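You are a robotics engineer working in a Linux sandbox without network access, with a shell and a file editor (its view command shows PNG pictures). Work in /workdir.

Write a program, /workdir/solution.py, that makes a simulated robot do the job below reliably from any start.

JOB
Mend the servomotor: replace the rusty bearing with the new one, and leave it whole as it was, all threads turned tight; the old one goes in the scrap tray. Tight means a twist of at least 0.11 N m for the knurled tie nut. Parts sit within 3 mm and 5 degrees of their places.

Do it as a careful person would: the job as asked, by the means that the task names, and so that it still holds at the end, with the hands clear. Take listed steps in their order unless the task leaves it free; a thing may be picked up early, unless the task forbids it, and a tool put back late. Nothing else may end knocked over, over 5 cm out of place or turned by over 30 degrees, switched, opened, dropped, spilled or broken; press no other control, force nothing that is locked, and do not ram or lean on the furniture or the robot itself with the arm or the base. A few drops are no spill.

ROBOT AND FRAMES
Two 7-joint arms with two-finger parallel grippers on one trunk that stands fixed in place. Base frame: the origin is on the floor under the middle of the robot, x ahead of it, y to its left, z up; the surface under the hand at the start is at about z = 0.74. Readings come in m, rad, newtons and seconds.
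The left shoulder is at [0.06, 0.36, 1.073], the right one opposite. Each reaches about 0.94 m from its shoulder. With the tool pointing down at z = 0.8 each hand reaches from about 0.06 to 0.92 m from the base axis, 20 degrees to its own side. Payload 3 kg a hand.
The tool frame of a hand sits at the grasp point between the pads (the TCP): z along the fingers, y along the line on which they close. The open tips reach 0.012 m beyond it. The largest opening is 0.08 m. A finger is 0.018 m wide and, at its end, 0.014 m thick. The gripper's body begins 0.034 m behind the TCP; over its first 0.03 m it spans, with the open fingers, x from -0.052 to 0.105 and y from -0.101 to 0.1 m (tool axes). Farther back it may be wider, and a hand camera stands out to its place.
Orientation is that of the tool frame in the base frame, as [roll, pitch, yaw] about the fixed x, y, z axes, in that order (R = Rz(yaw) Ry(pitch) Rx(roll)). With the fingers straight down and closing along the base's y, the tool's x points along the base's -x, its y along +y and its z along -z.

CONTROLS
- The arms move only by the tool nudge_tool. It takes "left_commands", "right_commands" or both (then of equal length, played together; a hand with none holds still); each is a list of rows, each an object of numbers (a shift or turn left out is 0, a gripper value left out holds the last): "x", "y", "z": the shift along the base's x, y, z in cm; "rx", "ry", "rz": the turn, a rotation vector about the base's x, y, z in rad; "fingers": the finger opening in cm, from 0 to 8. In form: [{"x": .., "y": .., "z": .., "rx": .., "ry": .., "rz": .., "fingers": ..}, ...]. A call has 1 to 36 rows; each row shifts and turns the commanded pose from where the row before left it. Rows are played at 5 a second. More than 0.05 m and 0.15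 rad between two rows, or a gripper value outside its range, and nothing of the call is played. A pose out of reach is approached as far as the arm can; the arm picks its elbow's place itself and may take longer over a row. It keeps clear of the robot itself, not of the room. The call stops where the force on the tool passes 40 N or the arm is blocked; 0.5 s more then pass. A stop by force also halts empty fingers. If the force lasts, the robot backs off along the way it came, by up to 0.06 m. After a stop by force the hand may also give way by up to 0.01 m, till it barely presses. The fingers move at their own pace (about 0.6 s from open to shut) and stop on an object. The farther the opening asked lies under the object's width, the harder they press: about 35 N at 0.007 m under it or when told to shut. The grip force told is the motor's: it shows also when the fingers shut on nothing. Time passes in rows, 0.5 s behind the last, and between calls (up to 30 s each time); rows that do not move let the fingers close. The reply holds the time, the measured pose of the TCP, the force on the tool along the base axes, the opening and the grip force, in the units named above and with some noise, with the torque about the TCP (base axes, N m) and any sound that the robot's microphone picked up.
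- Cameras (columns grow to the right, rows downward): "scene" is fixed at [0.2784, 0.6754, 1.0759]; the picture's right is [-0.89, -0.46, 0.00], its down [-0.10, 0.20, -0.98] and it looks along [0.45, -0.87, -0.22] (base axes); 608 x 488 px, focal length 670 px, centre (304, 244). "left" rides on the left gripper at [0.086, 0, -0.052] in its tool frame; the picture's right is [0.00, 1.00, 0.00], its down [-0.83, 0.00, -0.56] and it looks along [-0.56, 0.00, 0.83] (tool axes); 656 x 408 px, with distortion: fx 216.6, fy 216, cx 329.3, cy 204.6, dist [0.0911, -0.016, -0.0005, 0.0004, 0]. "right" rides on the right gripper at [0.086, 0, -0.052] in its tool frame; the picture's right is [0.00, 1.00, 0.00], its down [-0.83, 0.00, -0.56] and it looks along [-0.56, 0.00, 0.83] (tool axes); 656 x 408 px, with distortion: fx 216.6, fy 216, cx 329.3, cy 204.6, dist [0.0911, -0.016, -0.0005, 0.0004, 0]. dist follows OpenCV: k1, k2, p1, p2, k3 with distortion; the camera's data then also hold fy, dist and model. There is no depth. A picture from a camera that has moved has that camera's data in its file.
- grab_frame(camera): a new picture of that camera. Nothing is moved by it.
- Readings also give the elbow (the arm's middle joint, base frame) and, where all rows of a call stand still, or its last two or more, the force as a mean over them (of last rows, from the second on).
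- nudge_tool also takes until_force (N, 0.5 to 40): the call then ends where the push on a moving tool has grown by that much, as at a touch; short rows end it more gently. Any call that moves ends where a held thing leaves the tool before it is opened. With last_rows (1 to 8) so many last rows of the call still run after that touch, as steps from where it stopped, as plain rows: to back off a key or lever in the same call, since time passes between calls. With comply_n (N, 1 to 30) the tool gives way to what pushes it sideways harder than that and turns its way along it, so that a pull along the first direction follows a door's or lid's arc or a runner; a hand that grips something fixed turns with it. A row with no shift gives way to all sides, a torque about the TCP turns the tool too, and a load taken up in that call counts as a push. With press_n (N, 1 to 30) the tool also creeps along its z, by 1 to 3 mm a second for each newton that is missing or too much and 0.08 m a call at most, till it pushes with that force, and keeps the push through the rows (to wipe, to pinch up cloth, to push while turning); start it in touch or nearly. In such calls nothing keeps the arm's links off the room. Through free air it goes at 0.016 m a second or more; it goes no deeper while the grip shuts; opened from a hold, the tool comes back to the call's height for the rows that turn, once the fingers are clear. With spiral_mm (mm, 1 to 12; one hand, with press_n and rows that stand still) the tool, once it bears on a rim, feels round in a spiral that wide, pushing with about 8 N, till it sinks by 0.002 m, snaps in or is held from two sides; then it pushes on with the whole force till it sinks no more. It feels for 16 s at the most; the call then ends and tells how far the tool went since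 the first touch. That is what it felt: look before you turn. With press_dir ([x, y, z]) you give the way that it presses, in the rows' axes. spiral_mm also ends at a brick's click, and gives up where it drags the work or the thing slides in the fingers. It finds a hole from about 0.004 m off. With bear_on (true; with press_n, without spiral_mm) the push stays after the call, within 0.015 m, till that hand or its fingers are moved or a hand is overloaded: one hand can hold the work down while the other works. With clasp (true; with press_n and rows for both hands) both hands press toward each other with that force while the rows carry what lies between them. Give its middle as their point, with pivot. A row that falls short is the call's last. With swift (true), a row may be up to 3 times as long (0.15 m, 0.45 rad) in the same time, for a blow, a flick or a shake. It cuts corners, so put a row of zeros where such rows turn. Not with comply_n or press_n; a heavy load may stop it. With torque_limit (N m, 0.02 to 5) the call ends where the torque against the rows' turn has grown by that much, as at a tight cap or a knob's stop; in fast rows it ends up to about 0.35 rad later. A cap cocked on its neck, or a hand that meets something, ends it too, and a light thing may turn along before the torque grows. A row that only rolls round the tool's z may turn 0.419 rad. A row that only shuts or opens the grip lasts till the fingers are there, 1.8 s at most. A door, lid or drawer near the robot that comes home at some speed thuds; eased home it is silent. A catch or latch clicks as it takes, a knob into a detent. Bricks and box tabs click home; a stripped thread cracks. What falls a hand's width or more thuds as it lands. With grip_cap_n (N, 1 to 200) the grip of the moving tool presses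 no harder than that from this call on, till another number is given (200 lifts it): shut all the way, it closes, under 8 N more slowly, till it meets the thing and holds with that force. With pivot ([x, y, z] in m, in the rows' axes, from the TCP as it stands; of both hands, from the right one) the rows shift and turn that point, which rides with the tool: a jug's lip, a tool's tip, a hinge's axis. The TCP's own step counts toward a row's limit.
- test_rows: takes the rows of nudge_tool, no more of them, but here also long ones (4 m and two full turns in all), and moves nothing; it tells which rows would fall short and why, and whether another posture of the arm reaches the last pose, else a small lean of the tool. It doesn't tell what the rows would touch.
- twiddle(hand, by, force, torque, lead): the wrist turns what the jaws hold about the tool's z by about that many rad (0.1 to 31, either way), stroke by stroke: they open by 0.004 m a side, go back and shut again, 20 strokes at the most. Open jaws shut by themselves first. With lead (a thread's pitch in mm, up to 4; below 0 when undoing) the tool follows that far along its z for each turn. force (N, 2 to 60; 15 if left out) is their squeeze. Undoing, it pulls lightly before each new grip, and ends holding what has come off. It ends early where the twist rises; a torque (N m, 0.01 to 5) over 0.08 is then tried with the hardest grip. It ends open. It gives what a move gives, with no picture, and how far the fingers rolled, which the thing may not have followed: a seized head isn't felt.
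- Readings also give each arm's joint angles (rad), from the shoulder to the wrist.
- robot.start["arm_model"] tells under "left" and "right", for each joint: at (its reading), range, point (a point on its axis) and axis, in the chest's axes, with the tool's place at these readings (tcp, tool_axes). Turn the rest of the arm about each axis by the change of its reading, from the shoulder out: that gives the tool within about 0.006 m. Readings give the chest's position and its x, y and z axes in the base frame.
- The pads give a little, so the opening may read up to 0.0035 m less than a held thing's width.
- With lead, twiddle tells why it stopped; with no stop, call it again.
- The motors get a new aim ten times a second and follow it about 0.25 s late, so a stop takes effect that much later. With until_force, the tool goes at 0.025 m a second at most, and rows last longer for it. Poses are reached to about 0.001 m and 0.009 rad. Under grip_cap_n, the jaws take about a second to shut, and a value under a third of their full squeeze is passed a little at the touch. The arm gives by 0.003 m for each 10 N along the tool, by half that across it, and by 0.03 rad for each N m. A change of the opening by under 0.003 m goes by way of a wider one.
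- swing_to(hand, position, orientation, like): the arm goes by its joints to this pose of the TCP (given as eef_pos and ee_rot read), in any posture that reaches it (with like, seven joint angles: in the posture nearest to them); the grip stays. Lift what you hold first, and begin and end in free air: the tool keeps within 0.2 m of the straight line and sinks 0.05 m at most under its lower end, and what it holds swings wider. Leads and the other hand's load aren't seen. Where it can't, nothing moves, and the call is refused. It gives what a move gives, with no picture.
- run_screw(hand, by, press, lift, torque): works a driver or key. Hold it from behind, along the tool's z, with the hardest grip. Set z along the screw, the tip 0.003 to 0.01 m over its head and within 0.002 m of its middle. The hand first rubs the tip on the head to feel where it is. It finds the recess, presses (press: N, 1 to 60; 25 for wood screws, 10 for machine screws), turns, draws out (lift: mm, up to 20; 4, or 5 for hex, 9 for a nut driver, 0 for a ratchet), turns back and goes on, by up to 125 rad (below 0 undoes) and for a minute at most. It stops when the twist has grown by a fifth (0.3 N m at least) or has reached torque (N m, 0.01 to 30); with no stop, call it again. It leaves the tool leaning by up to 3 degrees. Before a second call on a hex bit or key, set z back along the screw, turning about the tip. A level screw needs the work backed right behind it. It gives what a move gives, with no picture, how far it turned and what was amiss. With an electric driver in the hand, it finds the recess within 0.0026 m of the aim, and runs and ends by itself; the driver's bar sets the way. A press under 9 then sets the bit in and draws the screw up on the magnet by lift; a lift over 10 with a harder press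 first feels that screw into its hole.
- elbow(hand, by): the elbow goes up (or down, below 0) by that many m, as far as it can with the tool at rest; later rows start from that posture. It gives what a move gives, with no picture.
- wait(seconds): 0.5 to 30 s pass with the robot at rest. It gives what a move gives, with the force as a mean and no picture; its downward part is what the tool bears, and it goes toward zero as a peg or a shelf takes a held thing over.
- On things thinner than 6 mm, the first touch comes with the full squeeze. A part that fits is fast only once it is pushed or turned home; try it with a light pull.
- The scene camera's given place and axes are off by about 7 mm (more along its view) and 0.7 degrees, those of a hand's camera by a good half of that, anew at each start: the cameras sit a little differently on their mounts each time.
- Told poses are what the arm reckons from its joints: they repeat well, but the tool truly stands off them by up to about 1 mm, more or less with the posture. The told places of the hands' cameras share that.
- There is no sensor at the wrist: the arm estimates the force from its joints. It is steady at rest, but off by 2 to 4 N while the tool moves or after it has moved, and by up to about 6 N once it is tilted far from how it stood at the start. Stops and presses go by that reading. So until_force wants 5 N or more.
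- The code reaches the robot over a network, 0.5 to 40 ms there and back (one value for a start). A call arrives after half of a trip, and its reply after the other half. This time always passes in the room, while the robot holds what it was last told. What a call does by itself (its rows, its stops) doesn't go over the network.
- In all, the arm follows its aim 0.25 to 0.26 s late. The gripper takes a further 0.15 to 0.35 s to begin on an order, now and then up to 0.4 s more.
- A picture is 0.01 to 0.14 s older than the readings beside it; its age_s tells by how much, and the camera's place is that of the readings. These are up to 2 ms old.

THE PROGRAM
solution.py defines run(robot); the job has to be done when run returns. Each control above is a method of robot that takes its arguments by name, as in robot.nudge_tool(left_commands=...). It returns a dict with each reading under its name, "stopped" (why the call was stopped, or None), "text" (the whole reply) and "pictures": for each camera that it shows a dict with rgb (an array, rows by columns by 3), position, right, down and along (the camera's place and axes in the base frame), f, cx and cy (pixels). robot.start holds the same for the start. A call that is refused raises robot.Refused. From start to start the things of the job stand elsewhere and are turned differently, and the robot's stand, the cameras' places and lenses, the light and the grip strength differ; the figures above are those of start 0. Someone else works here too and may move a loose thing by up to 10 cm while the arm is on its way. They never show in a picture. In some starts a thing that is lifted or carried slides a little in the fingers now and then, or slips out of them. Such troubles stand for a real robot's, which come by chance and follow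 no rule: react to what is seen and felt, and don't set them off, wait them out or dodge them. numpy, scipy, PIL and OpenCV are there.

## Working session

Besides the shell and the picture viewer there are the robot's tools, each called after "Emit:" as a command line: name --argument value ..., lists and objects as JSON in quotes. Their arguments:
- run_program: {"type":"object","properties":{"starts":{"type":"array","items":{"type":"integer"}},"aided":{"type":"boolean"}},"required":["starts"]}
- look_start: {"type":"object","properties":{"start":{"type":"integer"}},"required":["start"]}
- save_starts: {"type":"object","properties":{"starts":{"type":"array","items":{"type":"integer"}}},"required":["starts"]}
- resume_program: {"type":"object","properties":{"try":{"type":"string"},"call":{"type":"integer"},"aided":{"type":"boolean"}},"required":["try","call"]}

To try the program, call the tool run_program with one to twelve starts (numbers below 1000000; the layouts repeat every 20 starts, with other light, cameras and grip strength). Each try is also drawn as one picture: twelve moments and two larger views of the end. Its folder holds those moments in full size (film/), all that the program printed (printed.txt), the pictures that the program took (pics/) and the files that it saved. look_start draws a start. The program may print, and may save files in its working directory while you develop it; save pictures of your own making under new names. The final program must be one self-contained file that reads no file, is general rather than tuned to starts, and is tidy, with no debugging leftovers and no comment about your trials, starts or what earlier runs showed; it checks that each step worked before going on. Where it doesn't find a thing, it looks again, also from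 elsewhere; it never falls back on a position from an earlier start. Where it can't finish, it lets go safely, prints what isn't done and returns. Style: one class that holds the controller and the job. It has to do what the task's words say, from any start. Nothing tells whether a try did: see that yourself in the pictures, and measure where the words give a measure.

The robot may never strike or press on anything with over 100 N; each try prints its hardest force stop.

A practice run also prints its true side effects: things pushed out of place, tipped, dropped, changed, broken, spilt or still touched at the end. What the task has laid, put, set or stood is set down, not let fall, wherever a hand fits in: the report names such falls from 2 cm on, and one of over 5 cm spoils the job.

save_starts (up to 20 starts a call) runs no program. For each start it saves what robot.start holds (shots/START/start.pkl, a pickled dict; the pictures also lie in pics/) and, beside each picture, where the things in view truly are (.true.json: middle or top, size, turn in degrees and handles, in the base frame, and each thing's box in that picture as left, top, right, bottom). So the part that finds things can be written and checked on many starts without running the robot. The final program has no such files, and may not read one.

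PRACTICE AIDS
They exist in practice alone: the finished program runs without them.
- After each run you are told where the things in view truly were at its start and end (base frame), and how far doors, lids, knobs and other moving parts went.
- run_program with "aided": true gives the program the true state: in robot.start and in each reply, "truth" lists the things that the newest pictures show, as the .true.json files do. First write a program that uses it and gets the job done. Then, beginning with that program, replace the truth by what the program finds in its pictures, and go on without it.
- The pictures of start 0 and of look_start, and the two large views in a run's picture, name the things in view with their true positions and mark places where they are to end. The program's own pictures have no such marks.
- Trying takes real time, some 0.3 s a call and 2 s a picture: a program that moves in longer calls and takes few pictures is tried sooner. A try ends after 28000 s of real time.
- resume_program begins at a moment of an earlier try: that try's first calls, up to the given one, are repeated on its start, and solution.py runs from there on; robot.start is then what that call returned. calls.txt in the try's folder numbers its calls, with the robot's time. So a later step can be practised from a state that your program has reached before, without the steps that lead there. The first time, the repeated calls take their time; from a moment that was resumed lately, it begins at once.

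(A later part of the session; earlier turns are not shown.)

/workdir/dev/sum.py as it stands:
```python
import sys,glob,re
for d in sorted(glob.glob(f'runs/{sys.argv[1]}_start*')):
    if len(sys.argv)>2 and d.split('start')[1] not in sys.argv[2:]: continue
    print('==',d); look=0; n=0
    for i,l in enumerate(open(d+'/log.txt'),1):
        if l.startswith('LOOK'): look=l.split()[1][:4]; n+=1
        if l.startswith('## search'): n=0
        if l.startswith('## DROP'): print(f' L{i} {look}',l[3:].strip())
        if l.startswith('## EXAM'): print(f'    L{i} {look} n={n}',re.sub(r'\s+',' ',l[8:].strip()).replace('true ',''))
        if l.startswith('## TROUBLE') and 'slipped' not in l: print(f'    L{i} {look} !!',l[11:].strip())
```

Emit:
run_program --starts '[0,1,4,5,6,7,9,14,17]' --aided true

```text
start 0: the program ran to its end; ended at 835 s after 518 calls; force stops 0; side effects: none; picture: runs/022_start0/film.png
truly, at the start (base frame, m): motor service stand middle [0.671, -0.03, 0.785], turned -88.0 degrees; new bearing middle [0.61, 0.169, 0.758], turned -89.0 degrees; motor front cap middle [0.671, -0.03, 0.813], turned -88.0 degrees; knurled tie nut middle [0.693, -0.006, 0.831], turned -88.0 degrees; knurled tie nut middle [0.648, -0.055, 0.831], turned -88.0 degrees; belt pulley middle [0.671, -0.03, 0.837], turned -88.0 degrees; scrap tray top [0.666, -0.265, 0.744], turned -76.0 degrees; motor parts board middle [0.669, 0.24, 0.75], turned -89.0 degrees; scrap tray middle [0.666, -0.265, 0.752], turned -76.0 degrees; blue shop towel middle [0.619, 0.482, 0.756], its own corners [[0.639, 0.469, 0.741], [0.676, 0.534, 0.756], [0.671, 0.525, 0.763], [0.545, 0.396, 0.741]], 27% lying open
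truly, at the end (base frame, m): motor service stand middle [0.67, -0.03, 0.785], turned -88.0 degrees; motor rotor middle [0.67, -0.03, 0.801], turned -88.0 degrees; motor front cap middle [0.67, -0.03, 0.813], turned -88.0 degrees; knurled tie nut middle [0.693, -0.006, 0.831], turned -159.0 degrees; knurled tie nut middle [0.647, -0.054, 0.831], turned 151.0 degrees; belt pulley middle [0.67, -0.03, 0.837], turned -69.0 degrees; rusty bearing middle [0.667, -0.265, 0.747], turned -85.0 degrees; scrap tray top [0.667, -0.264, 0.744], turned -76.0 degrees; scrap tray middle [0.667, -0.264, 0.752], turned -76.0 degrees; motor parts board middle [0.669, 0.24, 0.75], turned -89.0 degrees
The servomotor is mended.
t 835.2 looks 57 drops 4

start 1: the program ran to its end; ended at 528 s after 339 calls; force stops 0; side effects: none; picture: runs/022_start1/film.png
truly, at the start (base frame, m): motor service stand middle [0.57, -0.133, 0.785], turned -135.0 degrees; new bearing middle [0.53, 0.121, 0.758], turned -97.0 degrees; motor front cap middle [0.57, -0.133, 0.813], turned -135.0 degrees; knurled tie nut middle [0.603, -0.134, 0.831], turned -135.0 degrees; knurled tie nut middle [0.537, -0.133, 0.831], turned -135.0 degrees; belt pulley middle [0.57, -0.133, 0.837], turned -135.0 degrees; scrap tray top [0.63, -0.347, 0.744], turned -88.0 degrees; motor parts board middle [0.598, 0.183, 0.75], turned -97.0 degrees; scrap tray middle [0.63, -0.347, 0.752], turned -88.0 degrees; blue shop towel middle [0.568, 0.432, 0.756], its own corners [[0.589, 0.42, 0.741], [0.626, 0.485, 0.756], [0.621, 0.475, 0.763], [0.495, 0.346, 0.741]], 27% lying open
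truly, at the end (base frame, m): motor service stand middle [0.57, -0.134, 0.785], turned -135.0 degrees; motor rotor middle [0.57, -0.134, 0.801], turned -135.0 degrees; new bearing middle [0.53, 0.121, 0.758], turned -97.0 degrees; preload spacer middle [0.579, -0.112, 0.805], turned -61.0 degrees; motor front cap middle [0.648, 0.132, 0.76], turned -97.0 degrees; knurled tie nut middle [0.631, 0.214, 0.758], turned 168.0 degrees; knurled tie nut middle [0.553, -0.039, 0.748], turned -167.0 degrees; belt pulley middle [0.564, 0.152, 0.758], turned -132.0 degrees; rusty bearing middle [0.57, -0.133, 0.809], turned -135.0 degrees; scrap tray top [0.63, -0.347, 0.744], turned -88.0 degrees; blue shop towel middle [0.568, 0.432, 0.756], its own corners [[0.589, 0.42, 0.741], [0.626, 0.485, 0.756], [0.621, 0.475, 0.763], [0.495, 0.346, 0.741]], 27% lying open; scrap tray middle [0.63, -0.347, 0.752], turned -88.0 degrees; motor parts board middle [0.598, 0.183, 0.75], turned -97.0 degrees
the fingers met something beside the spacer at 394 s
the fingers met something beside the spacer at 437 s
the fingers met something beside the spacer at 478 s
the fingers met something beside the spacer at 521 s
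Not done: take off the spacer; scrap the rusty bearing; put on the new bearing; put on the spacer; put on the cap; screw on the first nut; screw on the second nut; put on the pulley
t 528.1 looks 52 drops 2

start 4: the program ran to its end; ended at 543 s after 351 calls; force stops 0; side effects: mr worn was dropped, not set down; picture: runs/022_start4/film.png
truly, at the start (base frame, m): motor service stand middle [0.608, -0.118, 0.785], turned -133.0 degrees; new bearing middle [0.646, 0.073, 0.758], turned -86.0 degrees; motor front cap middle [0.608, -0.118, 0.813], turned -133.0 degrees; knurled tie nut middle [0.642, -0.117, 0.831], turned -133.0 degrees; knurled tie nut middle [0.575, -0.119, 0.831], turned -133.0 degrees; belt pulley middle [0.608, -0.118, 0.837], turned -133.0 degrees; scrap tray top [0.685, -0.308, 0.744], turned -75.0 degrees; scrap tray middle [0.685, -0.308, 0.752], turned -75.0 degrees; motor parts board middle [0.701, 0.147, 0.75], turned -86.0 degrees; blue shop towel middle [0.669, 0.432, 0.756], its own corners [[0.689, 0.419, 0.741], [0.726, 0.484, 0.756], [0.721, 0.475, 0.763], [0.595, 0.346, 0.741]], 27% lying open
truly, at the end (base frame, m): motor service stand middle [0.608, -0.117, 0.785], turned -133.0 degrees; motor rotor middle [0.608, -0.117, 0.801], turned -133.0 degrees; new bearing middle [0.646, 0.072, 0.758], turned -86.0 degrees; preload spacer middle [0.611, 0.141, 0.752], turned 166.0 degrees; motor front cap middle [0.759, 0.106, 0.76], turned -86.0 degrees; knurled tie nut middle [0.726, 0.184, 0.758], turned 160.0 degrees; knurled tie nut middle [0.671, 0.18, 0.758], turned 168.0 degrees; belt pulley middle [0.673, 0.109, 0.758], turned -119.0 degrees; rusty bearing middle [0.633, -0.196,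 0.743], turned -131.0 degrees; scrap tray top [0.685, -0.308, 0.744], turned -75.0 degrees; blue shop towel middle [0.669, 0.432, 0.756], its own corners [[0.689, 0.419, 0.741], [0.726, 0.484, 0.756], [0.721, 0.475, 0.763], [0.595, 0.346, 0.741]], 27% lying open; scrap tray middle [0.685, -0.308, 0.752], turned -75.0 degrees; motor parts board middle [0.701, 0.146, 0.75], turned -86.0 degrees
the fingers met something beside the rusty bearing at 479 s
the fingers met something beside the rusty bearing at 501 s
the fingers met something beside the rusty bearing at 518 s
the fingers met something beside the rusty bearing at 535 s
Not done: scrap the rusty bearing; put on the new bearing; put on the spacer; put on the cap; screw on the first nut; screw on the second nut; put on the pulley
t 542.8 looks 46 drops 5

start 5: the program ran to its end; ended at 910 s after 574 calls; force stops 0; side effects: none; picture: runs/022_start5/film.png
truly, at the start (base frame, m): motor service stand middle [0.658, -0.057, 0.785], turned -79.0 degrees; new bearing middle [0.577, 0.175, 0.758], turned -89.0 degrees; motor front cap middle [0.658, -0.057, 0.813], turned -79.0 degrees; knurled tie nut middle [0.676, -0.029, 0.831], turned -79.0 degrees; knurled tie nut middle [0.639, -0.084, 0.831], turned -79.0 degrees; belt pulley middle [0.658, -0.057, 0.837], turned -79.0 degrees; scrap tray top [0.658, -0.231, 0.744], turned -72.0 degrees; motor parts board middle [0.636, 0.246, 0.75], turned -89.0 degrees; scrap tray middle [0.658, -0.231, 0.752], turned -72.0 degrees; blue shop towel middle [0.618, 0.532, 0.756], its own corners [[0.639, 0.52, 0.741], [0.676, 0.585, 0.756], [0.671, 0.575, 0.763], [0.545, 0.446, 0.741]], 27% lying open
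truly, at the end (base frame, m): motor service stand middle [0.658, -0.057, 0.785], turned -79.0 degrees; motor rotor middle [0.658, -0.057, 0.801], turned -79.0 degrees; motor front cap middle [0.658, -0.057, 0.813], turned -79.0 degrees; knurled tie nut middle [0.676, -0.029, 0.831], turned -156.0 degrees; knurled tie nut middle [0.639, -0.084, 0.831], turned -155.0 degrees; belt pulley middle [0.658, -0.057, 0.837], turned -71.0 degrees; rusty bearing middle [0.659, -0.231, 0.747], turned -81.0 degrees; scrap tray top [0.659, -0.232, 0.744], turned -72.0 degrees; motor parts board middle [0.636, 0.246, 0.75], turned -89.0 degrees; scrap tray middle [0.659, -0.232, 0.752], turned -72.0 degrees
The servomotor is mended.
t 909.7 looks 62 drops 3

start 6: the program ran to its end; ended at 629 s after 399 calls; force stops 1, the hardest at 40 N; side effects: mr bearing on the floor; picture: runs/022_start6/film.png
truly, at the start (base frame, m): motor service stand middle [0.607, 0.103, 0.785], turned -49.0 degrees; new bearing middle [0.611, 0.306, 0.758], turned -71.0 degrees; motor front cap middle [0.607, 0.103, 0.813], turned -49.0 degrees; knurled tie nut middle [0.61, 0.136, 0.831], turned -49.0 degrees; knurled tie nut middle [0.605, 0.07, 0.831], turned -49.0 degrees; belt pulley middle [0.607, 0.103, 0.837], turned -49.0 degrees; scrap tray top [0.651, -0.15, 0.744], turned -87.0 degrees; scrap tray middle [0.651, -0.15, 0.752], turned -87.0 degrees; motor parts board middle [0.646, 0.391, 0.75], turned -71.0 degrees
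truly, at the end (base frame, m): motor service stand middle [0.608, 0.104, 0.785], turned -50.0 degrees; motor rotor middle [0.608, 0.104, 0.801], turned -50.0 degrees; preload spacer middle [0.558, 0.251, 0.743], turned -20.0 degrees; motor front cap middle [0.711, 0.365, 0.76], turned 18.0 degrees; knurled tie nut middle [0.662, 0.433, 0.758], turned -126.0 degrees; knurled tie nut middle [0.612, 0.416, 0.758], turned -120.0 degrees; belt pulley middle [0.629, 0.348, 0.758], turned 19.0 degrees; rusty bearing middle [0.652, -0.148, 0.747], turned -65.0 degrees; scrap tray top [0.651, -0.148, 0.744], turned -87.0 degrees; motor parts board middle [0.646, 0.391, 0.75], turned -71.0 degrees; scrap tray middle [0.651, -0.148, 0.752], turned -87.0 degrees
the fingers do not close on the new bearing at 560 s
the fingers do not close on the new bearing at 597 s
the fingers met something beside the new bearing at 623 s
Not done: put on the new bearing; put on the spacer; put on the cap; screw on the first nut; screw on the second nut; put on the pulley
t 629.3 looks 53 drops 4

start 7: the program ran to its end; ended at 1011 s after 625 calls; force stops 0; side effects: none; picture: runs/022_start7/film.png
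truly, at the start (base frame, m): motor service stand middle [0.574, -0.028, 0.785], turned -21.0 degrees; new bearing middle [0.606, 0.175, 0.758], turned -71.0 degrees; motor front cap middle [0.574, -0.028, 0.813], turned -21.0 degrees; knurled tie nut middle [0.561, 0.003, 0.831], turned -21.0 degrees; knurled tie nut middle [0.588, -0.058, 0.831], turned -21.0 degrees; belt pulley middle [0.574, -0.028, 0.837], turned -21.0 degrees; scrap tray top [0.643, -0.244, 0.744], turned -59.0 degrees; motor parts board middle [0.639, 0.261, 0.75], turned -71.0 degrees; scrap tray middle [0.643, -0.244, 0.752], turned -59.0 degrees; blue shop towel middle [0.619, 0.532, 0.756], its own corners [[0.639, 0.519, 0.741], [0.676, 0.584, 0.756], [0.671, 0.575, 0.763], [0.545, 0.446, 0.741]], 27% lying open; servomotor leaflet middle [0.933, 0.041, 0.873], turned -88.0 degrees
truly, at the end (base frame, m): motor service stand middle [0.574, -0.028, 0.785], turned -21.0 degrees; motor rotor middle [0.574, -0.028, 0.801], turned -21.0 degrees; motor front cap middle [0.574, -0.028, 0.813], turned -21.0 degrees; knurled tie nut middle [0.561, 0.002, 0.831], turned -122.0 degrees; knurled tie nut middle [0.587, -0.058, 0.831], turned -23.0 degrees; belt pulley middle [0.574, -0.028, 0.837], turned -7.0 degrees; rusty bearing middle [0.641, -0.246, 0.747], turned -83.0 degrees; scrap tray top [0.644, -0.246, 0.744], turned -59.0 degrees; blue shop towel middle [0.619, 0.532, 0.756], its own corners [[0.639, 0.519, 0.741], [0.676, 0.584, 0.756], [0.671, 0.575, 0.763], [0.545, 0.446, 0.741]], 27% lying open; motor parts board middle [0.639, 0.261, 0.75], turned -71.0 degrees; scrap tray middle [0.644, -0.246, 0.752], turned -59.0 degrees
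The servomotor is mended.
t 1010.9 looks 73 drops 6

start 9: the program ran to its end; ended at 477 s after 299 calls; force stops 2, the hardest at 40 N; side effects: none; picture: runs/022_start9/film.png
truly, at the start (base frame, m): motor service stand middle [0.56, -0.025, 0.785], turned -86.0 degrees; new bearing middle [0.525, 0.247, 0.758], turned -111.0 degrees; motor front cap middle [0.56, -0.025, 0.813], turned -86.0 degrees; knurled tie nut middle [0.582, 0.0, 0.831], turned -86.0 degrees; knurled tie nut middle [0.538, -0.05, 0.831], turned -86.0 degrees; belt pulley middle [0.56, -0.025, 0.837], turned -86.0 degrees; scrap tray top [0.595, -0.229, 0.744], turned -117.0 degrees; scrap tray middle [0.595, -0.229, 0.752], turned -117.0 degrees; motor parts board middle [0.606, 0.292, 0.75], turned -111.0 degrees; servomotor leaflet middle [0.892, -0.003, 0.873], turned -92.0 degrees
truly, at the end (base frame, m): motor service stand middle [0.56, -0.025, 0.785], turned -86.0 degrees; motor rotor middle [0.56, -0.025, 0.801], turned -86.0 degrees; new bearing middle [0.525, 0.247, 0.758], turned -111.0 degrees; preload spacer middle [0.554, 0.034, 0.759], turned -87.0 degrees; motor front cap middle [0.64, 0.229, 0.76], turned -111.0 degrees; knurled tie nut middle [0.647, 0.312, 0.758], turned -151.0 degrees; knurled tie nut middle [0.561, 0.082, 0.749], turned -100.0 degrees; belt pulley middle [0.561, 0.137, 0.749], turned -96.0 degrees; rusty bearing middle [0.56, -0.025, 0.809], turned -86.0 degrees; scrap tray top [0.595, -0.229, 0.744], turned -117.0 degrees; blue shop towel middle [0.569, 0.532, 0.756], its own corners [[0.589, 0.519, 0.741], [0.626, 0.584, 0.756], [0.621, 0.575, 0.763], [0.495, 0.446, 0.741]], 27% lying open; motor parts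 board middle [0.606, 0.292, 0.75], turned -111.0 degrees; scrap tray middle [0.595, -0.229, 0.752], turned -117.0 degrees
the fingers met something beside the spacer at 416 s
the fingers met something beside the spacer at 436 s
the fingers met something beside the spacer at 454 s
the fingers met something beside the spacer at 470 s
Not done: take off the spacer; scrap the rusty bearing; put on the new bearing; put on the spacer; put on the cap; screw on the first nut; screw on the second nut; put on the pulley
t 476.9 looks 40 drops 4

start 14: the program ran to its end; ended at 633 s after 413 calls; force stops 0; side effects: none; picture: runs/022_start14/film.png
truly, at the start (base frame, m): motor service stand middle [0.578, 0.083, 0.785], turned -113.0 degrees; new bearing middle [0.62, 0.239, 0.758], turned -79.0 degrees; motor front cap middle [0.578, 0.083, 0.813], turned -113.0 degrees; knurled tie nut middle [0.609, 0.095, 0.831], turned -113.0 degrees; knurled tie nut middle [0.547, 0.07, 0.831], turned -113.0 degrees; belt pulley middle [0.578, 0.083, 0.837], turned -113.0 degrees; scrap tray top [0.665, -0.211, 0.744], turned -69.0 degrees; scrap tray middle [0.665, -0.211, 0.752], turned -69.0 degrees; motor parts board middle [0.666, 0.319, 0.75], turned -79.0 degrees
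truly, at the end (base frame, m): motor service stand middle [0.578, 0.083, 0.785], turned -113.0 degrees; motor rotor middle [0.578, 0.083, 0.801], turned -113.0 degrees; new bearing middle [0.62, 0.239, 0.758], turned -73.0 degrees; preload spacer middle [0.577, 0.302, 0.752], turned -112.0 degrees; motor front cap middle [0.729, 0.285, 0.76], turned -79.0 degrees; knurled tie nut middle [0.641, 0.185, 0.749], turned -167.0 degrees; knurled tie nut middle [0.623, 0.311, 0.758], turned -169.0 degrees; belt pulley middle [0.643, 0.28, 0.758], turned -92.0 degrees; rusty bearing middle [0.664, -0.208, 0.747], turned -62.0 degrees; scrap tray top [0.665, -0.211, 0.744], turned -69.0 degrees; motor parts board middle [0.666, 0.319, 0.75], turned -79.0 degrees; blue shop towel middle [0.619, 0.582, 0.756], its own corners [[0.639, 0.569, 0.741], [0.676, 0.634, 0.756], [0.671, 0.625, 0.763], [0.545, 0.496, 0.741]], 27% lying open; scrap tray middle [0.665, -0.211, 0.752], turned -69.0 degrees
the fingers met something beside the new bearing at 551 s
the fingers met something beside the new bearing at 576 s
the fingers met something beside the new bearing at 601 s
the fingers met something beside the new bearing at 626 s
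Not done: put on the new bearing; put on the spacer; put on the cap; screw on the first nut; screw on the second nut; put on the pulley
t 632.8 looks 59 drops 4

start 17: the program ran to its end; ended at 982 s after 632 calls; force stops 0; side effects: none; picture: runs/022_start17/film.png
truly, at the start (base frame, m): motor service stand middle [0.537, 0.103, 0.785], turned -74.0 degrees; new bearing middle [0.568, 0.27, 0.758], turned -84.0 degrees; motor front cap middle [0.537, 0.103, 0.813], turned -74.0 degrees; knurled tie nut middle [0.553, 0.132, 0.831], turned -74.0 degrees; knurled tie nut middle [0.52, 0.074, 0.831], turned -74.0 degrees; belt pulley middle [0.537, 0.103, 0.837], turned -74.0 degrees; scrap tray top [0.624, -0.182, 0.744], turned -108.0 degrees; scrap tray middle [0.624, -0.182, 0.752], turned -108.0 degrees; motor parts board middle [0.62, 0.346, 0.75], turned -84.0 degrees; blue shop towel middle [0.568, 0.582, 0.756], its own corners [[0.589, 0.57, 0.741], [0.626, 0.635, 0.756], [0.621, 0.625, 0.763], [0.495, 0.496, 0.741]], 27% lying open
truly, at the end (base frame, m): motor service stand middle [0.537, 0.103, 0.785], turned -75.0 degrees; motor rotor middle [0.537, 0.103, 0.801], turned -75.0 degrees; motor front cap middle [0.537, 0.103, 0.813], turned -74.0 degrees; knurled tie nut middle [0.553, 0.132, 0.831], turned -154.0 degrees; knurled tie nut middle [0.521, 0.075, 0.831], turned -144.0 degrees; belt pulley middle [0.537, 0.103, 0.837], turned -49.0 degrees; rusty bearing middle [0.625, -0.184, 0.747], turned -71.0 degrees; scrap tray top [0.624, -0.182, 0.744], turned -108.0 degrees; motor parts board middle [0.62, 0.346, 0.75], turned -84.0 degrees; blue shop towel middle [0.568, 0.582, 0.756], its own corners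 [[0.589, 0.57, 0.741], [0.626, 0.635, 0.756], [0.621, 0.625, 0.763], [0.495, 0.496, 0.741]], 27% lying open; scrap tray middle [0.624, -0.182, 0.752], turned -108.0 degrees
The servomotor is mended.
t 982.4 looks 72 drops 4
```

```bash
cd /workdir && python dev/sum.py 022 1 4 6 9 14 | cut -c1-150
```

```text
== runs/022_start1
 L132 v016 DROP first nut 3
    L165 v019 n=3 first nut q=0.78 [553.5 -39.1 748.7] h=-167 t=87 err=[ 0.5 -0.1 0.7] yaw=-167.0 tilt=90
 L275 v026 DROP spacer 0
    L316 v030 n=4 spacer q=0.68 [598. -98.1 765.8] h=-224 t=97 err=[ 19. 13.9 -39.2] yaw=-61.0 tilt=180
    L345 v033 n=2 spacer q=0.73 [598. -97.8 765.7] h=-226 t=93 err=[ 19. 14.2 -39.3] yaw=-61.0 tilt=180
    L352 v033 !! the fingers met something beside the spacer
    L383 v036 n=2 spacer q=0.69 [597.8 -97.7 766.6] h=-225 t=93 err=[ 18.8 14.3 -38.4] yaw=-61.0 tilt=180
    L411 v039 n=2 spacer q=0.69 [597.6 -97.9 766.7] h=-224 t=94 err=[ 18.6 14.1 -38.3] yaw=-61.0 tilt=180
    L416 v039 !! the fingers met something beside the spacer
    L446 v042 n=2 spacer q=0.69 [598. -97.8 766.6] h=-225 t=94 err=[ 19. 14.2 -38.4] yaw=-61.0 tilt=180
    L474 v045 n=2 spacer q=0.68 [597.7 -97.8 767. ] h=-224 t=94 err=[ 18.7 14.2 -38. ] yaw=-61.0 tilt=180
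    L480 v045 !! the fingers met something beside the spacer
    L511 v048 n=2 spacer q=0.68 [597.1 -97.1 767.3] h=-225 t=94 err=[ 18.1 14.9 -37.7] yaw=-61.0 tilt=180
    L539 v051 n=2 spacer q=0.59 [595.3 -97.7 771.4] h=-224 t=104 err=[ 16.3 14.3 -33.6] yaw=-61.0 tilt=180
    L546 v051 !! the fingers met something beside the spacer
== runs/022_start14
 L133 v016 DROP first nut 7
    L166 v019 n=3 first nut q=0.78 [624.6 310.1 758.8] h=-0 t=0 err=[1.6 0.1 0.8] yaw=-169.0 tilt=0
 L224 v020 DROP second nut 3
    L257 v023 n=3 second nut q=0.84 [642.4 184.8 749.6] h=-0 t=1 err=[ 1.4 -0.2 0.6] yaw=-167.0 tilt=0
 L274 v024 DROP cap 0
    L306 v027 n=3 cap q=0.79 [729.4 285. 759.9] h=101 t=0 err=[ 0.4 0. -0.1] yaw=-79.0 tilt=0
 L350 v031 DROP rusty bearing 6
    L383 v034 n=3 rusty bearing q=0.82 [ 641.3 -126.4 744. ] h=0 t=1 err=[ 0.3 -1.4 1. ] yaw=-114.0 tilt=0
    L455 v040 n=3 new bearing q=0.57 [691.6 593.1 750.8] h=68 t=84
    L512 v046 n=9 new bearing q=0.54 [591.2 87.3 813. ] h=-192 t=91 err=[ -28.8 -151.7 55. ] yaw=-73.0 tilt=0
    L547 v049 n=12 new bearing q=0.65 [587.3 109.2 773.2] h=17 t=54 err=[ -32.7 -129.8 15.2] yaw=-73.0 tilt=0
    L554 v049 !! the fingers met something beside the new bearing
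    L589 v052 n=2 new bearing q=0.70 [587. 108.4 772.5] h=17 t=54 err=[ -33. -130.6 14.5] yaw=-73.0 tilt=0
    L596 v052 !! the fingers met something beside the new bearing
    L630 v055 n=2 new bearing q=0.71 [586.4 108.9 772.8] h=16 t=53 err=[ -33.6 -130.1 14.8] yaw=-73.0 tilt=0
    L637 v055 !! the fingers met something beside the new bearing
    L672 v058 n=2 new bearing q=0.72 [586.3 109.1 772.9] h=16 t=54 err=[ -33.7 -129.9 14.9] yaw=-73.0 tilt=0
    L679 v058 !! the fingers met something beside the new bearing
== runs/022_start4
 L133 v016 DROP first nut 0
    L167 v019 n=3 first nut q=0.79 [671.3 180.3 757.5] h=-0 t=0 err=[-0.7 0.3 -0.5] yaw=167.0 tilt=0
 L231 v021 DROP second nut 0
    L265 v024 n=3 second nut q=0.77 [726.4 184.3 757.7] h=0 t=0 err=[-0.6 0.3 -0.3] yaw=160.0 tilt=0
 L306 v028 DROP spacer 3
    L346 v031 n=3 spacer q=0.71 [ 607.5 -117.1 815.5] h=47 t=4 err=[-0.5 -0.1 -0.5] yaw=-133.0 tilt=0
 L360 v032 DROP spacer 1
    L393 v035 n=3 spacer q=0.80 [619.4 -47.4 757.9] h=0 t=2 err=[-0.6 0.6 -1.1] yaw=97.0 tilt=180
 L435 v039 DROP rusty bearing 0
    L468 v042 n=3 rusty bearing q=0.85 [ 633.9 -196. 742.7] h=0 t=1 err=[ 0.9 0. -0.3] yaw=-131.0 tilt=0
    L473 v042 !! the fingers met something beside the rusty bearing
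    L488 v043 !! the fingers met something beside the rusty bearing
    L502 v044 !! the fingers met something beside the rusty bearing
    L515 v045 !! the fingers met something beside the rusty bearing
== runs/022_start6
 L226 v022 DROP cap 3
    L263 v025 n=3 cap q=0.77 [606.6 103.4 811.3] h=131 t=0 err=[-0.4 0.4 -1.7] yaw=-49.0 tilt=0
 L301 v029 DROP spacer 4
    L333 v032 n=3 spacer q=0.85 [575.2 241.3 741.7] h=0 t=1 err=[ 0.2 0.3 -1.3] yaw=-33.0 tilt=0
 L379 v036 DROP new bearing 1
    L413 v039 n=3 new bearing q=0.68 [615. 262.2 745. ] h=-164 t=63 err=[ 2. 2.2 -5. ] yaw=-86.0 tilt=43
 L423 v039 DROP new bearing 0
    L461 v042 n=3 new bearing q=0.48 [612.1 127.3 812.3] h=-227 t=96 err=[ 94.1 -1253.7 801.3] yaw=142.0 tilt=90
    L494 v045 n=6 new bearing q=0.55 [607. 95.1 808.7] h=-0 t=47 err=[ 89. -1285.9 797.7] yaw=142.0 tilt=90
    L532 v048 n=9 new bearing q=0.74 [578.5 138. 764.9] h=41 t=103 err=[ 60.5 -1243. 753.9] yaw=142.0 tilt=90
    L548 v048 !! the fingers do not close on the new bearing
    L575 v050 n=2 new bearing q=0.67 [580. 139.1 766.6] h=40 t=89 err=[ 62. -1241.9 755.6] yaw=142.0 tilt=90
    L592 v050 !! the fingers do not close on the new bearing
    L622 v052 n=2 new bearing q=0.69 [581.7 140.3 766.3] h=40 t=89 err=[ 63.7 -1240.7 755.3] yaw=142.0 tilt=90
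    L629 v052 !! the fingers met something beside the new bearing
== runs/022_start9
 L63 v013 DROP pulley 4
    L94 v016 n=3 pulley q=0.78 [561.4 136. 748.7] h=0 t=2 err=[ 0.4 -1. -0.3] yaw=-96.0 tilt=0
 L153 v017 DROP first nut 4
    L186 v020 n=3 first nut q=0.83 [561.2 81.4 749.1] h=0 t=0 err=[ 0.2 -0.6 0.1] yaw=-100.0 tilt=0
 L276 v025 DROP cap 0
    L310 v028 n=3 cap q=0.76 [640.8 228.9 758.8] h=68 t=0 err=[ 0.8 -0.1 -1.2] yaw=-111.0 tilt=0
 L326 v029 DROP spacer 0
    L362 v032 n=3 spacer q=0.81 [554.6 33.3 758.1] h=-0 t=2 err=[ 0.6 -0.7 -0.9] yaw=-87.0 tilt=0
    L373 v033 !! the fingers met something beside the spacer
    L394 v035 !! the fingers met something beside the spacer
    L413 v037 !! the fingers met something beside the spacer
    L429 v039 !! the fingers met something beside the spacer
```

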